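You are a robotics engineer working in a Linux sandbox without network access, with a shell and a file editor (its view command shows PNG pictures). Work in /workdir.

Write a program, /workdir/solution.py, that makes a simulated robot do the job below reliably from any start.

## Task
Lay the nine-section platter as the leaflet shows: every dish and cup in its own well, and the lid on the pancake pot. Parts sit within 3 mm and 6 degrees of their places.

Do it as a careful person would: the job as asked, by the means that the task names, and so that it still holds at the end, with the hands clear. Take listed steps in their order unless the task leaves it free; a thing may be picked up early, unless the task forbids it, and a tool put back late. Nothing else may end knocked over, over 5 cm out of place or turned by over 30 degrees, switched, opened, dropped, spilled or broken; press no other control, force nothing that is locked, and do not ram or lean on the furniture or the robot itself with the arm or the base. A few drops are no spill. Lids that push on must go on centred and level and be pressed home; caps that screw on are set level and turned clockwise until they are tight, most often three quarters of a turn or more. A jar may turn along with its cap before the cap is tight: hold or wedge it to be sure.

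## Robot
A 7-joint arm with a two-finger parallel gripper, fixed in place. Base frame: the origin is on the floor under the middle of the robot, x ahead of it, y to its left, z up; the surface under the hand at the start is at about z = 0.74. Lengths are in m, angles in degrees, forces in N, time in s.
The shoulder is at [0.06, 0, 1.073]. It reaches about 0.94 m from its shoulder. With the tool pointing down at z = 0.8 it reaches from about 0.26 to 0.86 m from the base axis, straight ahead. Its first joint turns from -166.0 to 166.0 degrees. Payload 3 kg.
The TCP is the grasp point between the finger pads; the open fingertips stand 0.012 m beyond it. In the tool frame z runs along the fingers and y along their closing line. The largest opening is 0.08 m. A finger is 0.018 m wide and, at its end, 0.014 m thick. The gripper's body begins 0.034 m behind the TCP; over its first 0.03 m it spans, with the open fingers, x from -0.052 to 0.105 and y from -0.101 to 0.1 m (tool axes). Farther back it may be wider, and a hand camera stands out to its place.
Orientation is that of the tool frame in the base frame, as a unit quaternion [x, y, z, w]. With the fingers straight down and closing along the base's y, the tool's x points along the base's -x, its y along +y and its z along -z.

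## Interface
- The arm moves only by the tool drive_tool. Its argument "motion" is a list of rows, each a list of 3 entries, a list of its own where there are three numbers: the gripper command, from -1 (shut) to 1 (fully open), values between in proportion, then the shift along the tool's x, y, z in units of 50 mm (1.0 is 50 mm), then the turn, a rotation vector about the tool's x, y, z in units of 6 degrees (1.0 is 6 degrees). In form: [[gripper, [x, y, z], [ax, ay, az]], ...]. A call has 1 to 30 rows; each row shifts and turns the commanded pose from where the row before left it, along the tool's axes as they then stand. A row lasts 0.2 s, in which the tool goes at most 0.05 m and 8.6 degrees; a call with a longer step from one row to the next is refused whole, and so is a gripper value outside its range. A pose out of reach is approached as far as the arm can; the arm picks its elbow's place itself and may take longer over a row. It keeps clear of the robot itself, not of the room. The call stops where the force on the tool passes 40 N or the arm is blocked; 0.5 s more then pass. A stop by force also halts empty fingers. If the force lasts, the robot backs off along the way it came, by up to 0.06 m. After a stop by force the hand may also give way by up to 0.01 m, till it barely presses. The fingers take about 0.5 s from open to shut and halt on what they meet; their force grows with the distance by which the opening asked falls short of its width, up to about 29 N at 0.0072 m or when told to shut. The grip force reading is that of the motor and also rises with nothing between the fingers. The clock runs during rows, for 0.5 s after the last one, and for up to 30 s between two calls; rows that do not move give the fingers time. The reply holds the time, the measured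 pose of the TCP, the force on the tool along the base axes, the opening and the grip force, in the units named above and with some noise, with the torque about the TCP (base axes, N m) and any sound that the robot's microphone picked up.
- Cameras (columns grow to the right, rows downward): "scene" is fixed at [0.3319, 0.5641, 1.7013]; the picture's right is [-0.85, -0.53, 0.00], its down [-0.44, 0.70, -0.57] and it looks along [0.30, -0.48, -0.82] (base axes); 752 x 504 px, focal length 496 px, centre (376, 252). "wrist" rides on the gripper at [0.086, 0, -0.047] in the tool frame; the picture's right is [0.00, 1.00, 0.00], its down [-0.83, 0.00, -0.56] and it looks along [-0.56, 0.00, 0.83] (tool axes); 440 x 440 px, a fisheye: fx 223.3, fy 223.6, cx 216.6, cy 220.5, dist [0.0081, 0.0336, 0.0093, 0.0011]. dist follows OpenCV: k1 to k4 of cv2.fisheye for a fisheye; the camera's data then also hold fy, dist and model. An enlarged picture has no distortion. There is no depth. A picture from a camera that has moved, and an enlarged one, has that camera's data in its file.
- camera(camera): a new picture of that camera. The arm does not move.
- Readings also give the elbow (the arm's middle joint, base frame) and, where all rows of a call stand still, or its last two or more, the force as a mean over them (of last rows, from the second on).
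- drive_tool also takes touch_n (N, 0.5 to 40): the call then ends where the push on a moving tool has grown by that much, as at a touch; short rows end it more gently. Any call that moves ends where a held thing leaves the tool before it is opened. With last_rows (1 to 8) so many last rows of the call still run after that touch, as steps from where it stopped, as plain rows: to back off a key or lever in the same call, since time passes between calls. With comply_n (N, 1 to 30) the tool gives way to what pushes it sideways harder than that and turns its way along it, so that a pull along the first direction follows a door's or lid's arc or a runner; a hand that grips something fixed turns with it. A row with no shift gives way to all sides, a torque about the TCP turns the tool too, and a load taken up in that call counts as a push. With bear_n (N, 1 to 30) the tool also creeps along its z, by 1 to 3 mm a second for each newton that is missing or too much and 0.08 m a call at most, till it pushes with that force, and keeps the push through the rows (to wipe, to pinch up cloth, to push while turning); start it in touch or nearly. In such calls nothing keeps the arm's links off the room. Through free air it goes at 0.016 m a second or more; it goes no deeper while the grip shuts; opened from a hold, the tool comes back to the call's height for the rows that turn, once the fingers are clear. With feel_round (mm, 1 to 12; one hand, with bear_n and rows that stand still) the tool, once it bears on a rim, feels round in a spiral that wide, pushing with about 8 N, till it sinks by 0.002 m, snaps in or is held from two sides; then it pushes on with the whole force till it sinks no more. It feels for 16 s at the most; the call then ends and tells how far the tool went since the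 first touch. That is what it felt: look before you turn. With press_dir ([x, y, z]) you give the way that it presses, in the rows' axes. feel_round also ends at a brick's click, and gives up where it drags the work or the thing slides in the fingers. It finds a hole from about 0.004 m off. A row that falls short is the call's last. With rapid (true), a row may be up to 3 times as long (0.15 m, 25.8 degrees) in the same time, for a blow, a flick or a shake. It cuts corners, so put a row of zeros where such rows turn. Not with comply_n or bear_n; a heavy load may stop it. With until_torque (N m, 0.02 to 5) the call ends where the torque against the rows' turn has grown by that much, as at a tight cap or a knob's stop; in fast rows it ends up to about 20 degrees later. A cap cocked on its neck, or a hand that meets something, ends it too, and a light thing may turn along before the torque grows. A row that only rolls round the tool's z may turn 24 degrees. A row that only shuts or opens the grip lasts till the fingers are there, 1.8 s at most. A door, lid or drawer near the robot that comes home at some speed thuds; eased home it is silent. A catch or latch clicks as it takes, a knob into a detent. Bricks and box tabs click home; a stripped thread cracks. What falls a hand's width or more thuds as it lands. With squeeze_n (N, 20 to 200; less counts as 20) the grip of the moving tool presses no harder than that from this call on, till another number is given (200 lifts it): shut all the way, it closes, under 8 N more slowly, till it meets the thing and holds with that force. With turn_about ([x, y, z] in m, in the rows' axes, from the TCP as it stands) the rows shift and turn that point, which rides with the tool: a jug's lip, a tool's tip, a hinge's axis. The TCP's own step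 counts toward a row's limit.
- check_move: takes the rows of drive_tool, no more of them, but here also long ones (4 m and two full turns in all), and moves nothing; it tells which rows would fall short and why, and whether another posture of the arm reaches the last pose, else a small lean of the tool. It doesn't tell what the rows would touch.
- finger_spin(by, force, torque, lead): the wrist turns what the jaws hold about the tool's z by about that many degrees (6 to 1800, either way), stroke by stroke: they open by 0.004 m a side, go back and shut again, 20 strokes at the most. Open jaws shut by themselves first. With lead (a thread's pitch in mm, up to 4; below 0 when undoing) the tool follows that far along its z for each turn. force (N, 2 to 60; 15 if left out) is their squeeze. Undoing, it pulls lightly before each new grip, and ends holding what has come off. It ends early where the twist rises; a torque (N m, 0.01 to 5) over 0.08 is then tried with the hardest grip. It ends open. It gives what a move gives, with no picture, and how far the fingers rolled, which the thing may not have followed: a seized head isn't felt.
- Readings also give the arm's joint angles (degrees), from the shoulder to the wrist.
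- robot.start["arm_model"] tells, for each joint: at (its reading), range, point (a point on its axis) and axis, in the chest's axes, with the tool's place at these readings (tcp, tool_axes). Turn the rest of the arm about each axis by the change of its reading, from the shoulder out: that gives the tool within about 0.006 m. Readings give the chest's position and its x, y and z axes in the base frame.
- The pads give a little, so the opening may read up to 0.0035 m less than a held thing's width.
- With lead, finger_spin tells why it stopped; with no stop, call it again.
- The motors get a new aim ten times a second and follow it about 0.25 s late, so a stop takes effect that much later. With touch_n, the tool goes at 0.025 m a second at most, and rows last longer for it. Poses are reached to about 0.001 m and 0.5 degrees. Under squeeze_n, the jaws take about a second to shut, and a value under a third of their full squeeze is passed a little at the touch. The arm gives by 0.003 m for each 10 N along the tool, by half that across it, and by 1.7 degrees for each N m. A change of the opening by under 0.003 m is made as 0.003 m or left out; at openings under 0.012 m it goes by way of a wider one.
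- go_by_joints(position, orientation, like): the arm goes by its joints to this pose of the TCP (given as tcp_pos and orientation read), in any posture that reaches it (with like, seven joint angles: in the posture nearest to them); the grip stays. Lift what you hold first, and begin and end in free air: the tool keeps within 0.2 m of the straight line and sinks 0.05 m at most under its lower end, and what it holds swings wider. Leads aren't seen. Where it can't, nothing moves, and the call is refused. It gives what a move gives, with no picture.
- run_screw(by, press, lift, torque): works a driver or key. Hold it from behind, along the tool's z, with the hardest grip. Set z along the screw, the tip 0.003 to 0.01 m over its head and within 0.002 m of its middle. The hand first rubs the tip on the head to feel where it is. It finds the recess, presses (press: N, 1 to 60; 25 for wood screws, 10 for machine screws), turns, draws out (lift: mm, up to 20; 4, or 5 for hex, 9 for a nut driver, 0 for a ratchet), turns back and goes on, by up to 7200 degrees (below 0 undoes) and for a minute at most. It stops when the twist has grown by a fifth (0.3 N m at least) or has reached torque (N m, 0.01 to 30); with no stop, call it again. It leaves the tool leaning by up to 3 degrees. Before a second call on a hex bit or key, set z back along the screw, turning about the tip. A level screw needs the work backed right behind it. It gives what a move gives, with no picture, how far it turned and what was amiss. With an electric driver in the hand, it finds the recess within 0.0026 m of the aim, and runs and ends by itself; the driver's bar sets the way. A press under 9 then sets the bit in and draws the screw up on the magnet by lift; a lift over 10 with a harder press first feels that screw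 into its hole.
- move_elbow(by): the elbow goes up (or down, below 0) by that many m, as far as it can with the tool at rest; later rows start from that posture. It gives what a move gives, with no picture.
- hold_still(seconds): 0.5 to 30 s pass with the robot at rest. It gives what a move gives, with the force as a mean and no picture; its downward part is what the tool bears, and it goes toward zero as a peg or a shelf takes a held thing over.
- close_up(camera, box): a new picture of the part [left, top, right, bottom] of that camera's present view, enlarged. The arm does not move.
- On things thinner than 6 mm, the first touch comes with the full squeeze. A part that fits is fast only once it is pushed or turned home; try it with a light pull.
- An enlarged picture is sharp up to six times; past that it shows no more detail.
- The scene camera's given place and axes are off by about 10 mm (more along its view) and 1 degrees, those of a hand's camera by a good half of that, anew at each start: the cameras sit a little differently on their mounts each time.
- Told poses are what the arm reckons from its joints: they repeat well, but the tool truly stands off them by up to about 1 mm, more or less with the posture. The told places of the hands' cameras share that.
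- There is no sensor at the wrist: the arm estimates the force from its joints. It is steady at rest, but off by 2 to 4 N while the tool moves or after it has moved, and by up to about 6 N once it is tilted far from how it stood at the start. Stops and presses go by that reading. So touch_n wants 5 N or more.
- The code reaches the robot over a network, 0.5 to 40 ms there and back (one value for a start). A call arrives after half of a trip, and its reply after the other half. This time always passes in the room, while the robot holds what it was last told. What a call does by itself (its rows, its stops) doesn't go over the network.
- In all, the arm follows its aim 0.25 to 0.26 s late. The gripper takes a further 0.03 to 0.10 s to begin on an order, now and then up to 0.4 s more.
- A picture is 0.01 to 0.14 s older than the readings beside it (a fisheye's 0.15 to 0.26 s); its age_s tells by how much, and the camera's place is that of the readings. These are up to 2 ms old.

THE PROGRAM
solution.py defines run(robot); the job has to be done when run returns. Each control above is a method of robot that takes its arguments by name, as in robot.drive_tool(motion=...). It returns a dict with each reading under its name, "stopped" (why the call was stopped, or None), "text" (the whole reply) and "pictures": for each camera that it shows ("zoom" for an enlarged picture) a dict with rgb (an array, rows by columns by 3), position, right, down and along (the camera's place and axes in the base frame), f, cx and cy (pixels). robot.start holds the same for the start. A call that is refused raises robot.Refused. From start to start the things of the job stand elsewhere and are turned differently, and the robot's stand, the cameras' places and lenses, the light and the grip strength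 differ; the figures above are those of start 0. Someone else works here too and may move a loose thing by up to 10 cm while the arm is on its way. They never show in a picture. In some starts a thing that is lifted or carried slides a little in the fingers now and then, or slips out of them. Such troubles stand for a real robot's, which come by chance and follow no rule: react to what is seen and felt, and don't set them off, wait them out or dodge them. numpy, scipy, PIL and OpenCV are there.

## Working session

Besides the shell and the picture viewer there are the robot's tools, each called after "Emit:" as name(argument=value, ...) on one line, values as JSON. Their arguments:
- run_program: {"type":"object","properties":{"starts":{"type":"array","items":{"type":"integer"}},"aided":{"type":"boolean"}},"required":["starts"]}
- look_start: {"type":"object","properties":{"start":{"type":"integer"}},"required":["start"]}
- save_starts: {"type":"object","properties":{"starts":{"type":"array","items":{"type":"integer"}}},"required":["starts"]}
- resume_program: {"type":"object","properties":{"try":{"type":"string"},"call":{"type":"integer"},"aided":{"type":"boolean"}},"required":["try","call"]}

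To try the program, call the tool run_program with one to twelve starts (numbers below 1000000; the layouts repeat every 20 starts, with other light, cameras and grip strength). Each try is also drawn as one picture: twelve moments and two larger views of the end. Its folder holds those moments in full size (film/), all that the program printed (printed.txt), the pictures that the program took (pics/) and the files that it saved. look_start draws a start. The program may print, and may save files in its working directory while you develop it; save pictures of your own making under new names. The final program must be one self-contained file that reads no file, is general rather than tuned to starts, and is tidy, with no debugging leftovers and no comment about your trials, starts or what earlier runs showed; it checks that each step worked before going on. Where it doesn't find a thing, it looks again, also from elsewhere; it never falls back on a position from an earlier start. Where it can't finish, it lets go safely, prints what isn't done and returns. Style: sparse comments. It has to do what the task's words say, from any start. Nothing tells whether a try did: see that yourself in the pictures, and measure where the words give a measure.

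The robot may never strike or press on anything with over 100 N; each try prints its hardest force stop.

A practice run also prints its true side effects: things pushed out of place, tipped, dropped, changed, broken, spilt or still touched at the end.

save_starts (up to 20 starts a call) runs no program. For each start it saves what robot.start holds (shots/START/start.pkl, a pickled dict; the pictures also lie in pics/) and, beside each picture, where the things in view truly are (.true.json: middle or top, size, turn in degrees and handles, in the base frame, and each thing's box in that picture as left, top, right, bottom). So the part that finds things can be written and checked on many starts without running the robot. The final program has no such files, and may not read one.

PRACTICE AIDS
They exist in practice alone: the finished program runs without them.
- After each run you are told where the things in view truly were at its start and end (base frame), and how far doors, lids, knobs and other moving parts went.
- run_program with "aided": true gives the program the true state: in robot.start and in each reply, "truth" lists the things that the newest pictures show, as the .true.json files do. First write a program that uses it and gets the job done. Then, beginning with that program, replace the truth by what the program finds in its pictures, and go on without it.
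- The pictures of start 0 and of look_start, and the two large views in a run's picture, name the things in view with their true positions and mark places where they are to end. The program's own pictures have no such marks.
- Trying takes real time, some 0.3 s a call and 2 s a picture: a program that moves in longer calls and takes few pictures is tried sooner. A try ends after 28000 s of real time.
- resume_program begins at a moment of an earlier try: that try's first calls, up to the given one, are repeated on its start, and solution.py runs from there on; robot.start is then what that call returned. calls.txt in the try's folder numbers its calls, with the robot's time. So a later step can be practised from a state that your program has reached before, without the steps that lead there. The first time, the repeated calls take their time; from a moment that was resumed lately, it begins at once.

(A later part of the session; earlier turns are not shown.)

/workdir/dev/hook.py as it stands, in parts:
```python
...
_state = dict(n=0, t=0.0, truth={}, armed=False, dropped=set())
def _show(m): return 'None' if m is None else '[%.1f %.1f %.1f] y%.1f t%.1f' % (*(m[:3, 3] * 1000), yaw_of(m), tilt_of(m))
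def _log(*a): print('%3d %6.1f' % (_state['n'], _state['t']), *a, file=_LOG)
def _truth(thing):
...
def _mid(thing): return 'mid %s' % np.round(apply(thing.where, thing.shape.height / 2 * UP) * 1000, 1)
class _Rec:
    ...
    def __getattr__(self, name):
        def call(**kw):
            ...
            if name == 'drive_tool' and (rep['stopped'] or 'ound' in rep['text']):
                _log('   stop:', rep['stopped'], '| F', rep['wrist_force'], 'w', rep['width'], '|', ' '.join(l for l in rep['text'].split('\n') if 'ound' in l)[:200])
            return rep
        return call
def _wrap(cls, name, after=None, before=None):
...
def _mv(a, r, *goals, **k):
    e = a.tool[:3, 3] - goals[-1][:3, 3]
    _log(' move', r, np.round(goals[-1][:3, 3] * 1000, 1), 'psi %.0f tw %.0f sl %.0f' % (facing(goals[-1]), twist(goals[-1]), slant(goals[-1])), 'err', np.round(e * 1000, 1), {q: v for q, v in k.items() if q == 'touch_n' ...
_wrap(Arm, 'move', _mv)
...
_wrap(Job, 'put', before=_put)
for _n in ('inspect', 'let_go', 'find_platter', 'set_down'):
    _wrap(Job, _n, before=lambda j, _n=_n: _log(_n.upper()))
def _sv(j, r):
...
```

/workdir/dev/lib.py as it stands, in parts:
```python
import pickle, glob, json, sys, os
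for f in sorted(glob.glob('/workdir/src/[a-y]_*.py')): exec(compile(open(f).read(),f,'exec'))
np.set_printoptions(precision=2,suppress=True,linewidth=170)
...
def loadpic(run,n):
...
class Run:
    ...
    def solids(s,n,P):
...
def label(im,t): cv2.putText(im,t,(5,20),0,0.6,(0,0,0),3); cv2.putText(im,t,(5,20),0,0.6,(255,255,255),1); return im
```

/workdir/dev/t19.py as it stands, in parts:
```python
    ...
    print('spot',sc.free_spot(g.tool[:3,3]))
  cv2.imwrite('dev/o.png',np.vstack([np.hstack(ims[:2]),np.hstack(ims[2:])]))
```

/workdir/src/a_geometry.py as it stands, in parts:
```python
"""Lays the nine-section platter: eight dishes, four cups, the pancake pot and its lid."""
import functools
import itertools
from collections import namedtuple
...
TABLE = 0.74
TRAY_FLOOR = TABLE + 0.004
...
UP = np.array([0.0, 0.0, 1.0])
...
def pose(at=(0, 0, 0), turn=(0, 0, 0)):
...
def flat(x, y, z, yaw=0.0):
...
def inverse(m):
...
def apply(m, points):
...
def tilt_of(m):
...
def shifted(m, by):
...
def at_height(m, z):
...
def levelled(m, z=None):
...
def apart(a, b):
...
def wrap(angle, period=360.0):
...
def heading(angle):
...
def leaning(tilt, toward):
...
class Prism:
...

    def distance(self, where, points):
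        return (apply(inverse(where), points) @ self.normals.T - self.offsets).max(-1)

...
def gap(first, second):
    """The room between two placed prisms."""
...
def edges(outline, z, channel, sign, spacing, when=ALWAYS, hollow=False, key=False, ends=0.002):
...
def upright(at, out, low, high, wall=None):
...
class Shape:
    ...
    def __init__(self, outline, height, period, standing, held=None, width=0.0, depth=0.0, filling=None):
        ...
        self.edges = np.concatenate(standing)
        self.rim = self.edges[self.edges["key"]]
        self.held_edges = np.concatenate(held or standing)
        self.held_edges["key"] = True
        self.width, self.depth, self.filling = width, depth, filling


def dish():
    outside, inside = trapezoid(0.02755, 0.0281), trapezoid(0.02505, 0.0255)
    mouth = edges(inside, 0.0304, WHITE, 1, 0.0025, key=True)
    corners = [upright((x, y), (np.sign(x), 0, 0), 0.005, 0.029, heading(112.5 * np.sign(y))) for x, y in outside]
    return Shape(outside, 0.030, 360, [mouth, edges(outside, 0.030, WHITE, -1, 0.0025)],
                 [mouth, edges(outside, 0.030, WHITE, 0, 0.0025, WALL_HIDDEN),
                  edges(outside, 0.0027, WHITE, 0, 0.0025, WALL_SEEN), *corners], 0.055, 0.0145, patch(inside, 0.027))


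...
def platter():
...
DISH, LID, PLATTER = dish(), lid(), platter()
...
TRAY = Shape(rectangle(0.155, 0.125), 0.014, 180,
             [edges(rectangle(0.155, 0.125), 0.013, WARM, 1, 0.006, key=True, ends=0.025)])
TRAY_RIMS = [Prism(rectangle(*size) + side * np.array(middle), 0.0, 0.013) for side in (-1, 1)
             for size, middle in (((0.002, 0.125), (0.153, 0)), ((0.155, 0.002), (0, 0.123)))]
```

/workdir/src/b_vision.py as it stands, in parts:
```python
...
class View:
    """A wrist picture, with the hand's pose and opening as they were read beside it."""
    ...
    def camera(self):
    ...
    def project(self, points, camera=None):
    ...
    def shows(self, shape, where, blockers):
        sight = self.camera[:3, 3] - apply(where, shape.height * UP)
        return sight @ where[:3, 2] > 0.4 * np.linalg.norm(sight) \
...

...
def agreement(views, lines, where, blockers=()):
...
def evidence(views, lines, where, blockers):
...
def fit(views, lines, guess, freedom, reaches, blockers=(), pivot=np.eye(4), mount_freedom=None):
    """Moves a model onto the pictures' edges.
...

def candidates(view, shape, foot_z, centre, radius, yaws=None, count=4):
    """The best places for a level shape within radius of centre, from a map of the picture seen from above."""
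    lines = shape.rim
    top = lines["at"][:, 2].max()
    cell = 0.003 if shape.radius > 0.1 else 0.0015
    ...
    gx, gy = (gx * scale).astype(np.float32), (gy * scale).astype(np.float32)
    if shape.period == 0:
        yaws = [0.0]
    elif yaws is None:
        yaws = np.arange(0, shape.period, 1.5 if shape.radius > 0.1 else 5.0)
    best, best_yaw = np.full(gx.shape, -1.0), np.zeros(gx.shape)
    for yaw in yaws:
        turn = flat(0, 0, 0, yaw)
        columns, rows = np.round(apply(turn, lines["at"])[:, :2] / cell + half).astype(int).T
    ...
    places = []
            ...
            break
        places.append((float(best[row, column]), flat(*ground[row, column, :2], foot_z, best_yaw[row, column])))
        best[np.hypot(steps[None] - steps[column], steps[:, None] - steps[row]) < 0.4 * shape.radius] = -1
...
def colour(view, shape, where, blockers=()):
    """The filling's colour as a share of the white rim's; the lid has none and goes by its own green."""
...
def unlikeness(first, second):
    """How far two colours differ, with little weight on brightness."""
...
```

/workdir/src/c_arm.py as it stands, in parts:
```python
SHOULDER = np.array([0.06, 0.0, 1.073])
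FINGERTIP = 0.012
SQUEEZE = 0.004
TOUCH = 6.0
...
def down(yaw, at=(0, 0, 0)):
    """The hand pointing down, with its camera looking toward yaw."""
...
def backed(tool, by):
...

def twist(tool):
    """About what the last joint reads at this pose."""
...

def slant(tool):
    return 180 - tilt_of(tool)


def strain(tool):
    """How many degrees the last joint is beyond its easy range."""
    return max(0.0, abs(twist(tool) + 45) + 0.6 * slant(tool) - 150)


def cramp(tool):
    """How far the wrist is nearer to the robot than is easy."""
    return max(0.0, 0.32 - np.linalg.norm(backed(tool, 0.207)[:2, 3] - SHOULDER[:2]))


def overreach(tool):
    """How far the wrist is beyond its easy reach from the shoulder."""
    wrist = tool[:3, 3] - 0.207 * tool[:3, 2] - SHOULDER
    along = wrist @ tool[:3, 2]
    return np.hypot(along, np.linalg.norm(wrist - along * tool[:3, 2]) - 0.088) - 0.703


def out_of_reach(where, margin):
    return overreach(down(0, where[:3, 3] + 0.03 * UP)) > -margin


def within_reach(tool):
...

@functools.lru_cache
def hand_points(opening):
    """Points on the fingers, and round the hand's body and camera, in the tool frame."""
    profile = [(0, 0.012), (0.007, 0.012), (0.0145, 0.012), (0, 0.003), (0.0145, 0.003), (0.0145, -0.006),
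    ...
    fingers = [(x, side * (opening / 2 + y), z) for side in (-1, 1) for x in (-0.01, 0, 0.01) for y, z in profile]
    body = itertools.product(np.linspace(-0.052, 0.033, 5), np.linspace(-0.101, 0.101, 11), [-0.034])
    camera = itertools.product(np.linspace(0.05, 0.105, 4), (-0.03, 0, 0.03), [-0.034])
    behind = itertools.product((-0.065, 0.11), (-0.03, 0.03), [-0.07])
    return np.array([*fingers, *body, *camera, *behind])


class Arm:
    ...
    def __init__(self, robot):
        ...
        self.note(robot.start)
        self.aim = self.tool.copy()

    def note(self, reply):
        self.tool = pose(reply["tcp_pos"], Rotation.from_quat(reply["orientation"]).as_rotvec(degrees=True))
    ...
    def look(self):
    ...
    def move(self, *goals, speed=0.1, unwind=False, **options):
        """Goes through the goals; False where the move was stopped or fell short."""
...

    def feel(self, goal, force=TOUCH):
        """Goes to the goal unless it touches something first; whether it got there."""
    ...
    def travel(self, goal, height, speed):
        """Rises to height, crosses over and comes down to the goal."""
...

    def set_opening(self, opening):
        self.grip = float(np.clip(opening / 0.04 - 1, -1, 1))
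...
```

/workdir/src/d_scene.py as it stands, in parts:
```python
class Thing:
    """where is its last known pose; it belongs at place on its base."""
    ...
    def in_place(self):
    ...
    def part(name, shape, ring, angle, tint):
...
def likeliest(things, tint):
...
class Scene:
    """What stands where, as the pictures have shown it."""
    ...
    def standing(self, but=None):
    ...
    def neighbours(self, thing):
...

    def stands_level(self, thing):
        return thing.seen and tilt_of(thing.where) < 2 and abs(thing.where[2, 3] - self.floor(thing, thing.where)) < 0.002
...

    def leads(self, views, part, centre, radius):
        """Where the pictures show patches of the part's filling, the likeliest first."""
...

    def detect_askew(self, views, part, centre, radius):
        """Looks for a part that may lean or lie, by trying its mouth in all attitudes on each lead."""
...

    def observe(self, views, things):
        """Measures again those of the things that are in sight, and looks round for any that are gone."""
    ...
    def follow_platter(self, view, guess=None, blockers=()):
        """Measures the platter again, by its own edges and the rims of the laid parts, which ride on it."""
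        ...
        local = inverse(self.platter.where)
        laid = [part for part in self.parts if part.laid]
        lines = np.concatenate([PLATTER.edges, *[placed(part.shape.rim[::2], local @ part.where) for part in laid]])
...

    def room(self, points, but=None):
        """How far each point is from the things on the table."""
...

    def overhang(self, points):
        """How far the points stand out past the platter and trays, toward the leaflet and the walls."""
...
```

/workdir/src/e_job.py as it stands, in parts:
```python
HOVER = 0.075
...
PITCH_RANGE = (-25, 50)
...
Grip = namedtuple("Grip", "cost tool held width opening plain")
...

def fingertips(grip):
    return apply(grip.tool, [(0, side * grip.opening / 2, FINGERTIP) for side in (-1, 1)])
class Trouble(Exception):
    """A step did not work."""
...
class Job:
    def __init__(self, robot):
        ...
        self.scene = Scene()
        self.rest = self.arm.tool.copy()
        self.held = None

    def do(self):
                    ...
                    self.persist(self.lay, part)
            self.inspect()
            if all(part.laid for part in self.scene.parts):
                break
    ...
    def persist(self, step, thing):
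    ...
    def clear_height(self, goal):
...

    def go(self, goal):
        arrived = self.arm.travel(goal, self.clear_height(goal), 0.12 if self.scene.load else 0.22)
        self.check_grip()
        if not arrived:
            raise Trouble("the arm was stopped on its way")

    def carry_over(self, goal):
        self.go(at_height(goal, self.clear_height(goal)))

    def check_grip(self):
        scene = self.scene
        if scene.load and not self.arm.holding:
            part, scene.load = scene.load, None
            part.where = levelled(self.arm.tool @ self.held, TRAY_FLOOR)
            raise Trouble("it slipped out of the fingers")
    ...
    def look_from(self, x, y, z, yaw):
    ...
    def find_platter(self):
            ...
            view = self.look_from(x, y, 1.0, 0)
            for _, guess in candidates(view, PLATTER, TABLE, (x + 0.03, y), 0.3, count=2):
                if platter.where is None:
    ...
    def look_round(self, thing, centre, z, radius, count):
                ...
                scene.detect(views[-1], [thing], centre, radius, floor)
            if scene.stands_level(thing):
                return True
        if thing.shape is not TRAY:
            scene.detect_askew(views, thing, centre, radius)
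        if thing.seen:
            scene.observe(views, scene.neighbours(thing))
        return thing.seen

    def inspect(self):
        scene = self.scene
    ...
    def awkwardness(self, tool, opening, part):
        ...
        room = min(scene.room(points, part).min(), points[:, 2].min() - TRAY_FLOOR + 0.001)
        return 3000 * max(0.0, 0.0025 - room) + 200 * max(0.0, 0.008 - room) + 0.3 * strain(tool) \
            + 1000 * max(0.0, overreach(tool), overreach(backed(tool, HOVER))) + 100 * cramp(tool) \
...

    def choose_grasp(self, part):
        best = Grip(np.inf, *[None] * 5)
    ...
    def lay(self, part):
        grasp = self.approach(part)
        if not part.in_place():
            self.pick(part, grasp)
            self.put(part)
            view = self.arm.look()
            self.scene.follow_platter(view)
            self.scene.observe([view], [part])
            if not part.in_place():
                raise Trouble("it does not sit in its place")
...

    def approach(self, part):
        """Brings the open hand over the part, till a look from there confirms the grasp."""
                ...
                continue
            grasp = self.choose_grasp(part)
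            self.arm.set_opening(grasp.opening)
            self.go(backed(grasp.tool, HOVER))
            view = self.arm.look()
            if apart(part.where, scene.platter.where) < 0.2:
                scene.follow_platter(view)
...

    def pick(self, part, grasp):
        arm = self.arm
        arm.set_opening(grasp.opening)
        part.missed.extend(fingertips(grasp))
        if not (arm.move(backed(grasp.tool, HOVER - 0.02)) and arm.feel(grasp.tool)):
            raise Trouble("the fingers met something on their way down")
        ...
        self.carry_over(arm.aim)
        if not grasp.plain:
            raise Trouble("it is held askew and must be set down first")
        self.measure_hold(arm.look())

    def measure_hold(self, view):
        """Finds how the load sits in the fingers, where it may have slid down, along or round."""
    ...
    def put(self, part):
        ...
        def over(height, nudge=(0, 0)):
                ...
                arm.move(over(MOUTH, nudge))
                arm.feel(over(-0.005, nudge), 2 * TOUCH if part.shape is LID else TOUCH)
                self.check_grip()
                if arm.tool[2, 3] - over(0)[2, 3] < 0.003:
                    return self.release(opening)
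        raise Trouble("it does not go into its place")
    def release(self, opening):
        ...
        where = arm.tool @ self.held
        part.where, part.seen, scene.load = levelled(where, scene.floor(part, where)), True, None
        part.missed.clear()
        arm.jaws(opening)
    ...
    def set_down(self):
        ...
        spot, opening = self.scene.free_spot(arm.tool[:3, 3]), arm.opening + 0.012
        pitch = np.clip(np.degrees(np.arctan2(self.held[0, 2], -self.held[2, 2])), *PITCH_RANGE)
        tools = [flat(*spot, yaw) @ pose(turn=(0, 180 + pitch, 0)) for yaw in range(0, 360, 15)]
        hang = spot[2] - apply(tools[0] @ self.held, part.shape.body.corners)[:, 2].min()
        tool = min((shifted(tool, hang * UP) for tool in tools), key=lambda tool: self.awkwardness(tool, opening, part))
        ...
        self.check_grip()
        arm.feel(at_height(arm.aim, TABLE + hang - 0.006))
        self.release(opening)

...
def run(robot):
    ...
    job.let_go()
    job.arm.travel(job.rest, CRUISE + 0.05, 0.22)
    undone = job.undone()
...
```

```bash
cd /workdir && cat > dev/ed.py <<'E'
def sub(f,a,b):
    s=open(f).read(); assert s.count(a)==1,(f,a,s.count(a)); open(f,'w').write(s.replace(a,b))
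def cut(f,a,b,new):
    s=open(f).read(); assert s.count(a)==1,(f,a,s.count(a)); i=s.index(a); j=s.index(b,i) if b else len(s); open(f,'w').write(s[:i]+new+s[j:])
G,V,A,S,J=['/workdir/src/'+x for x in ('a_geometry.py','b_vision.py','c_arm.py','d_scene.py','e_job.py')]
H='/workdir/dev/hook.py'
E
cat > dev/e1.py <<'E'
from ed import *
sub(G,'''        self.rim = self.edges[self.edges["key"]]
''','''        self.rim, self.brim = self.edges[self.edges["key"]], self.edges[~self.edges["key"]]
        self.brim["key"] = True
        self.top = pose(height * UP)
''')
sub(G,'''        self.width, self.depth, self.filling = width, depth, filling
''','''        self.width, self.depth, self.filling = width, depth, filling

    def settled(self, where, floor):
        """The nearest pose in which it lies on one of its faces."""
        normals = self.body.normals @ where[:3, :3].T
        lowest = normals[normals[:, 2].argmin()]
        turn = np.cross(UP, lowest) / np.sinc(np.arccos(min(1.0, -lowest[2])) / np.pi)
        mouth = (where @ self.top)[:3, 3]
        where = pose(mouth, np.degrees(turn)) @ shifted(where, -mouth)
        return shifted(where, (floor - apply(where, self.body.corners)[:, 2].min()) * UP)
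''')
# vision
sub(V,'sight = self.camera[:3, 3] - apply(where, shape.height * UP)','sight = (self.camera - where @ shape.top)[:3, 3]')
sub(V,'''def candidates(view, shape, foot_z, centre, radius, yaws=None, count=4):
    """The best places for a level shape within radius of centre, from a map of the picture seen from above."""
    lines = shape.rim
''','''def candidates(view, shape, lines, foot_z, centre, radius, count):
    """The best places for a level shape within radius of centre, from a map of the picture seen from above."""
''')
cut(V,'''    if shape.period == 0:
        yaws''','''    best, best_yaw''','')
sub(V,'    for yaw in yaws:\n','    for yaw in np.arange(0, shape.period or 1, 1.5 if shape.radius > 0.1 else 5.0):\n')
sub(V,'places.append((float(best[row, column]), flat(*ground[row, column, :2], foot_z, best_yaw[row, column])))','places.append(flat(*ground[row, column, :2], foot_z, best_yaw[row, column]))')
# arm
cut(A,'def twist(tool)','def overreach','''def slant(tool):
    return 180 - tilt_of(tool)


def forearm(tool):
    """About how the forearm stands at this pose: its bearing and its angle from straight down."""
    x, y = backed(tool, WRIST)[:2, 3] - SHOULDER[:2]
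    return np.degrees(np.arctan2(y, x)), 95 * np.hypot(x, y) - 10


def twist(tool):
    """About what the last joint reads at this pose."""
    bearing, slope = forearm(tool)
    x, y, _ = leaning(180 - slope, bearing)[:3, 2] @ tool[:3, :3]
    return wrap(np.degrees(np.arctan2(y, -x)) + 45) - 45


def strain(tool):
    """How many degrees the wrist is beyond its easy range, in its twist and toward being straight."""
    bearing, slope = forearm(tool)
    outward = np.degrees(np.arctan2(tool[:3, 2] @ heading(bearing), -tool[2, 2]))
    return max(0.0, abs(twist(tool) + 45) + 0.4 * slant(tool) - 150) + 5 * max(0.0, outward + 14 - slope)


''')
sub(A,'FINGERTIP = 0.012\n','FINGERTIP, WRIST = 0.012, 0.207\n')
sub(A,'wrist = tool[:3, 3] - 0.207 * tool[:3, 2] - SHOULDER','wrist = backed(tool, WRIST)[:3, 3] - SHOULDER')
sub(A,'''    behind = itertools.product((-0.065, 0.11), (-0.03, 0.03), [-0.07])
    return np.array([*fingers, *body, *camera, *behind])''','''    behind = itertools.product((-0.065, 0.11), (-0.03, 0.03), [-0.07])
    wrist = [0.08 * heading(angle) - (WRIST + 0.04) * UP for angle in range(0, 360, 45)]
    return np.array([*fingers, *body, *camera, *behind, *wrist])''')
sub(A,'"""Points on the fingers, and round the hand\'s body and camera, in the tool frame."""','"""Points on the fingers, and round the hand\'s body, camera and wrist, in the tool frame."""')
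cut(A,'    def feel(self','    def distance(self','''    def feel(self, goal, beyond=0.0, force=TOUCH):
        """Goes gently to the goal, or that far below it; False where it meets something twice before the goal."""
        for _ in range(4):
            before = self.tool
            self.move(shifted(goal, -beyond * UP), touch_n=force)
            if self.distance(goal) < 0.003 or beyond and self.tool[2, 3] < goal[2, 3] + 0.003:
                return True
            if self.distance(before) < 0.003:
                break
        return False

''')
sub(A,'''        self.aim = self.tool.copy()

    def note''','''        self.aim = self.rest = self.tool

    def note''')
sub(A,'''    def set_opening(self''','''    def unwind(self):
        """Takes the posture of the start again."""
        start = self.robot.start
        with contextlib.suppress(self.robot.Refused):
            self.note(self.robot.go_by_joints(position=start["tcp_pos"], orientation=start["orientation"],
                                              like=start["joint angles"]))
            self.aim = self.tool

    def set_opening(self''')
sub(G,'import functools\n','import contextlib\nimport functools\n')

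# scene
cut(S,'    def stands_level(self','    def leads(self','''    def stands_level(self, view, thing):
        return thing.seen and tilt_of(thing.where) < 2 and agreement([view], thing.shape.edges, thing.where) > 0.9 \\
            and abs(thing.where[2, 3] - self.floor(thing, thing.where)) < 0.002

    def is_possible(self, part, where):
        """Whether the part could rest there: on or against something, and not in the table, platter or a laid part."""
        points = apply(where, part.shape.body.corners)
        core = (points + points.mean(0)) / 2
        fixed = [self.platter.solid] + [other.solid for other in self.standing(part) if other.laid]
        near = [gap((part.shape.body, where), solid) for solid in self.solids(part)]
        return TABLE - 0.005 < points[:, 2].min() and min(*near, points[:, 2].min() - TRAY_FLOOR) < 0.006 \\
            and min(body.distance(there, core).min() for body, there in fixed) > -0.008

    def recognises(self, views, thing, where, blockers):
        stayed = thing.seen and apart(thing.where, where) < 0.006
        if agreement(views, thing.shape.edges, where, blockers) < (0.72 if stayed else 0.8):
            return False
        if stayed or thing.tint is None:
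            return True
        clearest = max(views, key=lambda view: evidence([view], thing.shape.edges, where, blockers))
        tint = colour(clearest, thing.shape, where, blockers)
        alike = [part for part in self.parts if part.shape is thing.shape]
        return likeliest(alike, tint) is thing and unlikeness(tint, thing.tint) < 0.35 and self.is_possible(thing, where)

    def measure(self, views, thing, guess):
        """Fits the thing near guess, flat on its floor if that agrees with the pictures; None if it isn't there."""
        shape, blockers = thing.shape, self.blockers(thing)

        def loosely(start, shift=0.008, turn=10, reaches=(7, 5, 4, 3, 2, 2)):
            return fit(views, shape.edges, start, [shift] * 3 + [turn] * 3, reaches, blockers, shape.top)

        def score(where):
            return agreement(views, shape.edges, where, blockers)

        start = shape.settled(guess, self.floor(thing, guess))
        best = fit(views, shape.edges, start, (0.005, 0.005, 1e-4, 0.01, 0.01, 5), (6, 4, 3, 2, 2), blockers,
                   inverse(start) @ pose((start @ shape.top)[:3, 3]))
        if shape is not TRAY and score(best) < 0.94:
            sight = (views[0].camera - guess @ shape.top)[:3, 3]
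            options = [(best, 0.06), (loosely(guess, 0.0005, 0.5, (2, 2)), 0.03), (loosely(best), 0.0)] + \\
                [(loosely(shifted(guess, nearer * sight)), 0.0) for nearer in (0.0, 0.1, 0.2)]
            best, _ = max(options, key=lambda option: score(option[0]) + option[1])
        return best if self.recognises(views, thing, best, blockers) else None

    def detect(self, view, things, centre, radius, floor=TRAY_FLOOR):
        """Looks for the missing ones of these things, standing round centre."""
        for shape in dict.fromkeys(thing.shape for thing in things):
            wanted = [thing for thing in things if thing.shape is shape and not thing.seen]
            for guess in candidates(view, shape, shape.rim, floor, centre, radius, 10) if wanted else ():
                tint = None if shape is TRAY else colour(view, shape, guess)
                thing = wanted[0] if tint is None else likeliest(wanted, tint)
                if thing.seen or tint is not None and unlikeness(tint, thing.tint) > 0.6:
                    continue
                where = self.measure([view], thing, guess)
                if where is not None:
                    thing.where, thing.seen = where, True

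''')
cut(S,'    def detect_askew(self','    def observe(self','''    def guesses(self, views, part, centre, radius):
        """Poses in which the part's mouth fits a lead, out of all attitudes."""
        shape, blockers = part.shape, self.blockers(part)
        attitudes = [leaning(tilt, toward) @ flat(0, 0, 0, yaw) for tilt, step in ((0, 360), (30, 60), (60, 36), (90, 30))
                     for toward in range(0, 360, step) for yaw in range(0, shape.period or 1, 30)]
        for view, point in self.leads(views, part, centre, radius)[:10]:
            starts = [pose(point) @ attitude @ inverse(shape.top) for attitude in attitudes]
            fits = [fit([view], shape.rim[::2], start, [0.01] * 3 + [20] * 3, (9, 6, 4, 3), (), shape.top)
                    for start in starts if view.shows(shape, start, ())]
            yield sorted(fits, key=lambda where: -evidence([view], shape.edges, where, blockers))[:6]

    def detect_askew(self, views, part, centre, radius):
        """Looks for a part that may lean or lie; two of the pictures must show its mouth."""
        lines, blockers = part.shape.edges, self.blockers(part)
        batches = itertools.chain([[part.where]] if part.seen else [], self.guesses(views, part, centre, radius))
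        part.seen, found = False, []
        for batch in batches:
            for where in (self.measure(views, part, guess) for guess in batch):
                if where is not None and sum(agreement([view], lines, where, blockers) > 0.6 for view in views) > 1:
                    found.append(where)
            if any(agreement(views, lines, where, blockers) > 0.92 for where in found):
                break
        if found:
            part.where, part.seen = max(found, key=lambda where: evidence(views, lines, where, blockers)), True

    def detect_overturned(self, views, part, centre, radius):
        """Looks for the part's plain white foot."""
        shape, blockers = part.shape, self.blockers(part)
        for view, floor in itertools.product(views, (TRAY_FLOOR, 0.77)) if len(shape.brim) else ():
            for guess in candidates(view, shape, shape.brim, floor, centre, radius, 6):
                where = fit(views, shape.brim, guess, [0.008] * 3 + [5] * 3, (6, 4, 3, 2, 2), blockers, shape.top)
                tint = colour(view, shape, where, blockers)
                if tint is not None and unlikeness(tint, 1.0) < 0.07 and self.is_possible(part, where) \\
                        and agreement(views, shape.brim, where, blockers) > 0.8:
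                    part.where, part.seen = where @ shape.top @ pose(turn=(180, 0, 0)), True
                    return

''')
cut(S,'    def room(self','    def overhang','''    def solids(self, but):
        return [self.platter.solid, *self.blockers(but), *[(rim, tray.where) for tray in self.trays for rim in TRAY_RIMS]]

    def room(self, points, but=None):
        """How far each point is from the things on the table."""
        return np.min([body.distance(where, points) for body, where in self.solids(but)], axis=0)

''')

# job
cut(J,'@functools.lru_cache\ndef grips','def fingertips','''def righting(held):
    """The hand's pose, pitched about its closing line, that brings its load most nearly upright."""
    x, y, z = held[:3, 2]
    return pose(turn=(0, 180 + np.clip(np.degrees(np.arctan2(x, -z)), *PITCH_RANGE) * (abs(y) < 0.7), 0))


def holds_by_walls(shape):
    if shape.period:
        stances = [(0, side, (0, slide), shape.width, abs(slide) < 0.01)
                   for side in (90, -90) for slide in np.arange(-2, 3) * 0.006]
        stances += [(0, side, (slide, 0), 0.0637 + 0.83 * slide, False)
                    for side in (0, 180) for slide in (0, -0.009, -0.018)]
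    else:
        stances = [(turn, 90, (0, 0), shape.width, True) for turn in range(0, 360, 15)]
    for (turn, side, middle, width, plain), pitch in itertools.product(stances, range(-170, 181, 10)):
        level = shape.height - shape.depth / 2 if abs(pitch) < 120 else shape.depth / 2
        tool = flat(*middle, level, side) @ pose(turn=(0, 180 + pitch, 0))
        for spare in (0, 0.005) if shape.period or abs(wrap(pitch, 180)) < 45 else (0,):
            yield turn, backed(tool, FINGERTIP - shape.depth / 2 + spare), width, plain and pitch == 0, \\
                600 * spare + 300 * np.linalg.norm(middle)


def holds_by_ends(shape):
    for side, roll in itertools.product(range(0, 360, 15), (90, -90)):
        tool = flat(0, 0, shape.height / 2, side) @ pose(turn=(roll, 0, 0))
        reach = 1 / (shape.body.normals[:-2] @ -tool[:3, 2] / shape.body.offsets[:-2]).max()
        yield 0, backed(tool, reach - 0.004), shape.height, False, 0.0


@functools.lru_cache
def grips(shape):
    """The ways to hold a part, cheapest first, with the tool's pose in the part's frame."""
    ways = []
    for turn, tool, width, plain, cost in itertools.chain(holds_by_walls(shape), holds_by_ends(shape)):
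        held = inverse(tool)
        if apply(held, shape.body.corners)[:, 2].min() > PALM + 0.003:
            cost += 6 * (not plain) + 0.25 * tilt_of(righting(held) @ held)
            ways += [Grip(cost + 300 * (0.009 - margin), flat(0, 0, 0, turn) @ tool, held, width,
                          min(0.08, width + 2 * margin), plain) for margin in (0.009, 0.005, 0.003)]
    return sorted(ways, key=lambda grip: grip.cost)


''')
sub(A,'FINGERTIP, WRIST = 0.012, 0.207\n','FINGERTIP, PALM, WRIST = 0.012, -0.034, 0.207\n')
sub(A,'np.linspace(-0.101, 0.101, 11), [-0.034])','np.linspace(-0.101, 0.101, 11), [PALM])')
sub(A,'(-0.03, 0, 0.03), [-0.034])','(-0.03, 0, 0.03), [PALM])')
sub(J,'        self.rest = self.arm.tool.copy()\n','')
sub(J,'job.arm.travel(job.rest,','job.arm.travel(job.arm.rest,')
sub(J,'            self.inspect()\n','            self.persist(self.inspect, self.scene.platter)\n')
cut(J,'    def inspect(self','        laid = [part','''    def inspect(self, platter):
        scene = self.scene
        view = self.look_from(*platter.where[:2, 3], 0.92, 0)
        if not scene.follow_platter(view):
            self.find_platter()
            view = self.look_from(*platter.where[:2, 3], 0.92, 0)
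''')
cut(J,'    def go(self','    def carry_over','''    def go(self, goal):
        arm = self.arm
        for _ in range(2):
            arrived = arm.travel(goal, self.clear_height(goal), 0.12 if self.scene.load else 0.22)
            self.check_grip()
            if arrived:
                return
            if arm.stopped:
                break
            arm.move(shifted(arm.aim, 0.06 * UP))
            arm.unwind()
        raise Trouble("the arm was stopped on its way")

''')
sub(J,'for _, guess in candidates(view, PLATTER, TABLE, (x + 0.03, y), 0.3, count=2):','for guess in candidates(view, PLATTER, PLATTER.rim, TABLE, (x + 0.03, y), 0.3, 2):')
sub(J,'if scene.stands_level(thing):','if scene.stands_level(views[-1], thing):')
sub(J,'''            scene.detect_askew(views, thing, centre, radius)
''','''            scene.detect_askew(views, thing, centre, radius)
        if not thing.seen:
            scene.detect_overturned(views, thing, centre, radius)
''')
cut(J,'        return 3000 * max','    def choose_grasp','''        overhang = np.abs(scene.overhang(points)).max()
        return 3000 * max(0.0, 0.0025 - room) + 200 * max(0.0, 0.008 - room) + 0.3 * strain(tool) \\
            + 1000 * max(0.0, overreach(tool), overreach(backed(tool, HOVER)), overhang - 0.08) \\
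            + 40 * overhang + 0.003 * abs(twist(tool) - twist(self.arm.tool))

    def is_hemmed_in(self, part, grasp):
        return self.scene.room(apply(grasp.tool, hand_points(grasp.opening)), part).min() < 0

''')
sub(J,'''            grasp = self.choose_grasp(part)
            self.arm.set_opening(grasp.opening)
''','''            grasp = self.choose_grasp(part)
            if self.is_hemmed_in(part, grasp) and may_clear and self.make_way(part):
                continue
            self.arm.set_opening(grasp.opening)
''')
sub(J,'def approach(self, part):','def approach(self, part, may_clear=True):')
sub(J,'''    def pick(self, part, grasp):
        arm = self.arm
        arm.set_opening(grasp.opening)
        part.missed.extend(fingertips(grasp))
''','''    def make_way(self, part):
        """Sets aside the nearest loose neighbour that can be taken; False where there is none."""
        for other in sorted(self.scene.neighbours(part), key=lambda other: gap(other.solid, part.solid)):
            if gap(other.solid, part.solid) < 0.03 and not self.is_hemmed_in(other, self.choose_grasp(other)):
                self.pick(other, self.approach(other, may_clear=False))
                self.set_down()
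                part.seen = False
                return True
        return False

    def pick(self, part, grasp):
        arm = self.arm
        arm.set_opening(grasp.opening)
        part.missed.extend(fingertips(grasp))
        part.seen = tilt_of(part.where) < 45
''')
cut(J,'''        if not grasp.plain:
            raise Trouble("it is held askew''','    def measure_hold','\n')
cut(J,'''        grasp = self.approach(part)
        if not part.in_place():''','''            view = self.arm.look()
            self.scene.follow_platter(view)''','''        grasp = self.approach(part)
        if not part.in_place():
            self.pick(part, grasp)
            if not grasp.plain:
                raise Trouble("it is held askew and must be set down first")
            self.measure_hold(self.arm.look())
            self.put(part)
''')
cut(J,'''                arm.feel(over(-0.005, nudge)''','''                    return self.release(opening)''','''                seated = arm.feel(over(0, nudge), 0.005, 2 * TOUCH if part.shape is LID else TOUCH)
                self.check_grip()
                if seated:
''')
cut(J,'''        pitch = np.clip(np.degrees(np.arctan2(self.held''','        hang = spot','''        tools = [flat(*spot, yaw) @ righting(self.held) for yaw in range(0, 360, 15)]
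''')
sub(J,'''        arm.feel(at_height(arm.aim, TABLE + hang - 0.006))
''','''        arm.feel(at_height(arm.aim, TRAY_FLOOR + hang), 0.01)
''')
sub(J,'''        part.where, part.seen, scene.load = levelled(where, scene.floor(part, where)), True, None
''','''        part.where, scene.load = part.shape.settled(where, scene.floor(part, where)), None
        part.seen = tilt_of(part.where) < 45
''')
sub(H,"for _n in ('inspect', 'let_go', 'find_platter', 'set_down'):\n    _wrap(Job, _n, before=lambda j, _n=_n: _log(_n.upper()))","for _n in ('inspect', 'let_go', 'find_platter', 'set_down', 'make_way'):\n    _wrap(Job, _n, before=lambda j, *a, _n=_n: _log(_n.upper()))\n_wrap(Arm, 'unwind', lambda a, r: _log('UNWIND', _show(a.tool)))\n_wrap(Scene, 'detect_overturned', lambda s, r, v, p, *a: _log('OVERTURNED', p.name, p.seen, _mid(p) if p.seen else '', _truth(p)))")
sub(H,"""_log('   stop:', rep['stopped'], '| F'""","""_log('   stop:', 'touch' if 'as much as was asked' in str(rep['stopped']) else rep['stopped'], '| F'""")
sub(H,"""            return rep
""","""            if 'joint angles' in rep: _state['q'] = np.round(rep['joint angles']).astype(int).tolist()
            if name == 'drive_tool' and 'short' in rep['text']: _log('   SHORT', [l for l in rep['text'].split('\\n') if 'short' in l][0][:300])
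            return rep
""")
sub(H,"""or '', 'w', a.opening)""","""or '', 'q%s' % ','.join(map(str, _state.get('q', []))), 'w', a.opening)""")
E
cd dev && python3 e1.py && cd .. && cat > dev/t21.py <<'E'
# replay of the askew searches: t21.py glob...
from lib import *
import time
def load(f):
    d=pickle.load(open(f,'rb')); sc=Scene(); by={t.name:t for t in [sc.platter]+sc.parts}
    for name,where,place,seen,laid,missed in d['things']:
        if name=='tray': t=Thing('tray',TRAY); sc.trays.append(t); t.place=place
        else: t=by[name]
        t.where,t.seen,t.laid,t.missed=where,seen,laid,missed
    vs=[View(loadpic(os.path.dirname(f),n),tool,o,d['mount']) for n,tool,o in d['views']]
    return d,sc,by,vs
def truth(d,p): return d['truth'].get('pancake pot lid' if p.name=='lid' else p.name)
if __name__=='__main__':
  for f in sorted(sum([glob.glob('runs/'+a) for a in sys.argv[1:]],[])):
    d,sc,by,vs=load(f); p=by[d['part']]; p.seen=False; t=time.time(); T=truth(d,p)
    sc.detect_askew(vs,p,d['centre'],d['radius']); how='askew'
    if not p.seen: sc.detect_overturned(vs,p,d['centre'],d['radius']); how='over'
    out='%s %-15s r%.2f '%(f[5:-4],p.name,d['radius'])
    if T: out+='true t%-3d off %3.0f '%(T['tilt'],1000*np.linalg.norm(np.array(T['centre'][:2])-d['centre']))
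    if p.seen:
        bl=sc.blockers(p)
        out+='%s t%.0f err %s a%.2f %s'%(how,tilt_of(p.where),np.round((apply(p.where,p.shape.height/2*UP)-T['centre'])*1000,1) if T else '?',agreement(vs,p.shape.edges,p.where,bl),[round(float(agreement([v],p.shape.edges,p.where,bl)),1) for v in vs])
    print(out,'%.0fs'%(time.time()-t),flush=True)
E
(python3 dev/t21.py '012_start0/askew*' > /tmp/a0.txt 2>&1 &  python3 dev/t21.py '012_start3/askew*' > /tmp/a3.txt 2>&1; wait); cat /tmp/a0.txt /tmp/a3.txt
```

```text
012_start0/askew_110 egg yolk dish   r0.16 true t20  off  15 askew t20 err [ 0.5 -0.7 -1. ] a0.99 [1.0, 1.0, 1.0, 1.0, 1.0, 1.0] 5s
012_start0/askew_148 beef dish       r0.16 true t30  off  17 askew t30 err [ 0.1 -1.2 -0.4] a0.97 [1.0, 1.0, 1.0, 1.0, 1.0, 0.9] 4s
012_start0/askew_225 cabbage dish    r0.16 true t32  off  11 askew t32 err [ 1.1 -0.8 -0.6] a0.92 [0.9, 0.8, 0.7, 0.9, 1.0, 1.0] 12s
012_start0/askew_263 pepper dish     r0.16 true t34  off  34 askew t34 err [ 1.3 -1.2 -0. ] a0.94 [1.0, 1.0, 1.0, 0.8, 0.0, 0.0] 16s
012_start0/askew_311 mushroom dish   r0.16 true t13  off   6 askew t14 err [-0.2 -0.8 -1. ] a0.99 [1.0, 1.0, 1.0, 1.0, 1.0, 1.0] 5s
012_start0/askew_350 bean paste cup  r0.16 true t77  off  26 askew t78 err [-0.1 -1.1  0.1] a0.93 [0.9, 0.0, 0.0, 0.0, 0.0, 1.0] 3s
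012_start0/askew_392 bean paste cup  r0.16 true t90  off  20  23s
012_start0/askew_432 pesto cup       r0.16 true t0   off  22 askew t0 err [ 1.2 -1.  -0.9] a0.97 [1.0, 1.0, 1.0, 1.0, 1.0, 1.0] 3s
012_start0/askew_533 pancake pot     r0.16 true t90  off  55  21s
012_start0/askew_539 pancake pot     r0.24 true t90  off 191  13s
012_start0/askew_590 lid             r0.16 true t41  off  22  1s
012_start0/askew_621 bean paste cup  r0.16 true t90  off  37  19s
012_start0/askew_627 bean paste cup  r0.24 true t90  off 283  10s
012_start0/askew_656 bean paste cup  r0.16 true t90  off 231  22s
012_start0/askew_662 bean paste cup  r0.24 true t90  off 283  10s
012_start0/askew_668 bean paste cup  r0.24 true t90  off 273  10s
012_start0/askew_674 bean paste cup  r0.24 true t90  off 121  11s
012_start0/askew_690 bean paste cup  r0.16 true t90  off 196  23s
012_start0/askew_719 bean paste cup  r0.16 true t90  off 227  22s
012_start0/askew_733 bean paste cup  r0.16 true t90  off 243  23s
012_start0/askew_749 bean paste cup  r0.16 true t90  off 198  21s
012_start0/askew_755 bean paste cup  r0.24 true t90  off 283  11s
012_start0/askew_761 bean paste cup  r0.24 true t90  off 273  10s
012_start0/askew_767 bean paste cup  r0.24 true t90  off 121  12s
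012_start0/askew_797 bean paste cup  r0.16 true t90  off 232  23s
012_start3/askew_157 beef dish       r0.16 true t0   off  20 askew t0 err [ 0.5  0.6 -1.1] a0.98 [0.9, 1.0, 1.0, 1.0, 1.0, 1.0] 5s
012_start3/askew_223 cabbage dish    r0.16 true t13  off  27 askew t13 err [ 0.4  0.8 -0.5] a0.96 [1.0, 1.0, 0.8, 1.0, 1.0, 1.0] 4s
012_start3/askew_289 mushroom dish   r0.16 true t30  off  24 askew t30 err [-0.   1.1 -0.5] a0.93 [1.0, 1.0, 1.0, 0.8, 0.9, 0.8] 4s
012_start3/askew_337 bean paste cup  r0.16 true t90  off  50  27s
012_start3/askew_343 bean paste cup  r0.24 true t90  off 170  13s
012_start3/askew_359 bean paste cup  r0.16 true t90  off 166  22s
012_start3/askew_408 pesto cup       r0.16 true t180 off  63 over t179 err [ 0.3  1.6 -1.8] a0.00 [0.0, 0.0, 0.0, 0.0, 0.0, 0.0] 11s
012_start3/askew_414 pesto cup       r0.24 true t180 off 391  13s
012_start3/askew_430 pesto cup       r0.16 true t180 off 313  20s
012_start3/askew_436 pesto cup       r0.24 true t180 off 391  13s
012_start3/askew_442 pesto cup       r0.24 true t180 off 300  11s
012_start3/askew_507 mustard cup     r0.16 true t90  off  46  4s
012_start3/askew_513 mustard cup     r0.24 true t90  off 259  6s
012_start3/askew_519 mustard cup     r0.24 true t90  off 288  5s
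012_start3/askew_525 mustard cup     r0.24 true t90  off  77 askew t90 err [-0.1 -0.4  0. ] a0.97 [1.0, 1.0, 0.0] 1s
012_start3/askew_575 pancake pot     r0.16 true t0   off  33  20s
```

```bash
cd /workdir && cat > dev/t22.py <<'E'
from t21 import *
rows=[]
for a in sys.argv[1:]:
    d,sc,by,vs=load('runs/'+a+'.pkl'); p=by[d['part']]; T=truth(d,p); c=np.array(T['centre'])
    L=sc.leads(vs,p,d['centre'],d['radius'])
    print(a,len(L),[(i,vs.index(v)) for i,(v,q) in enumerate(L) if np.linalg.norm(q[:2]-c[:2])<0.035])
    row=[]
    for v in vs:
        u=v.project(c); M=np.float32([[2.2,0,130-2.2*u[0]],[0,2.2,130-2.2*u[1]]])
        im=cv2.warpAffine(v.rgb[:,:,::-1].astype(np.uint8),M,(260,260),flags=cv2.INTER_CUBIC); row.append(im)
    row+=[row[0]*0]*(6-len(row)); label(row[0],a[4:]); rows.append(np.hstack(row))
cv2.imwrite('dev/o.png',np.vstack(rows))
E
python3 dev/t22.py 012_start0/askew_{392,533,590,621} 012_start3/askew_{337,507,575}
```

```text
012_start0/askew_392 60 [(6, 0), (35, 1), (37, 2), (45, 1), (46, 1), (47, 4), (48, 2), (50, 3), (52, 4), (55, 0)]
012_start0/askew_533 78 []
012_start0/askew_590 0 []
012_start0/askew_621 40 [(28, 4), (29, 1), (33, 2), (34, 3), (37, 4), (39, 3)]
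012_start3/askew_337 108 [(9, 4), (27, 3), (35, 4), (51, 4), (92, 2), (104, 3)]
012_start3/askew_507 0 []
012_start3/askew_575 110 [(62, 1), (73, 0)]
```

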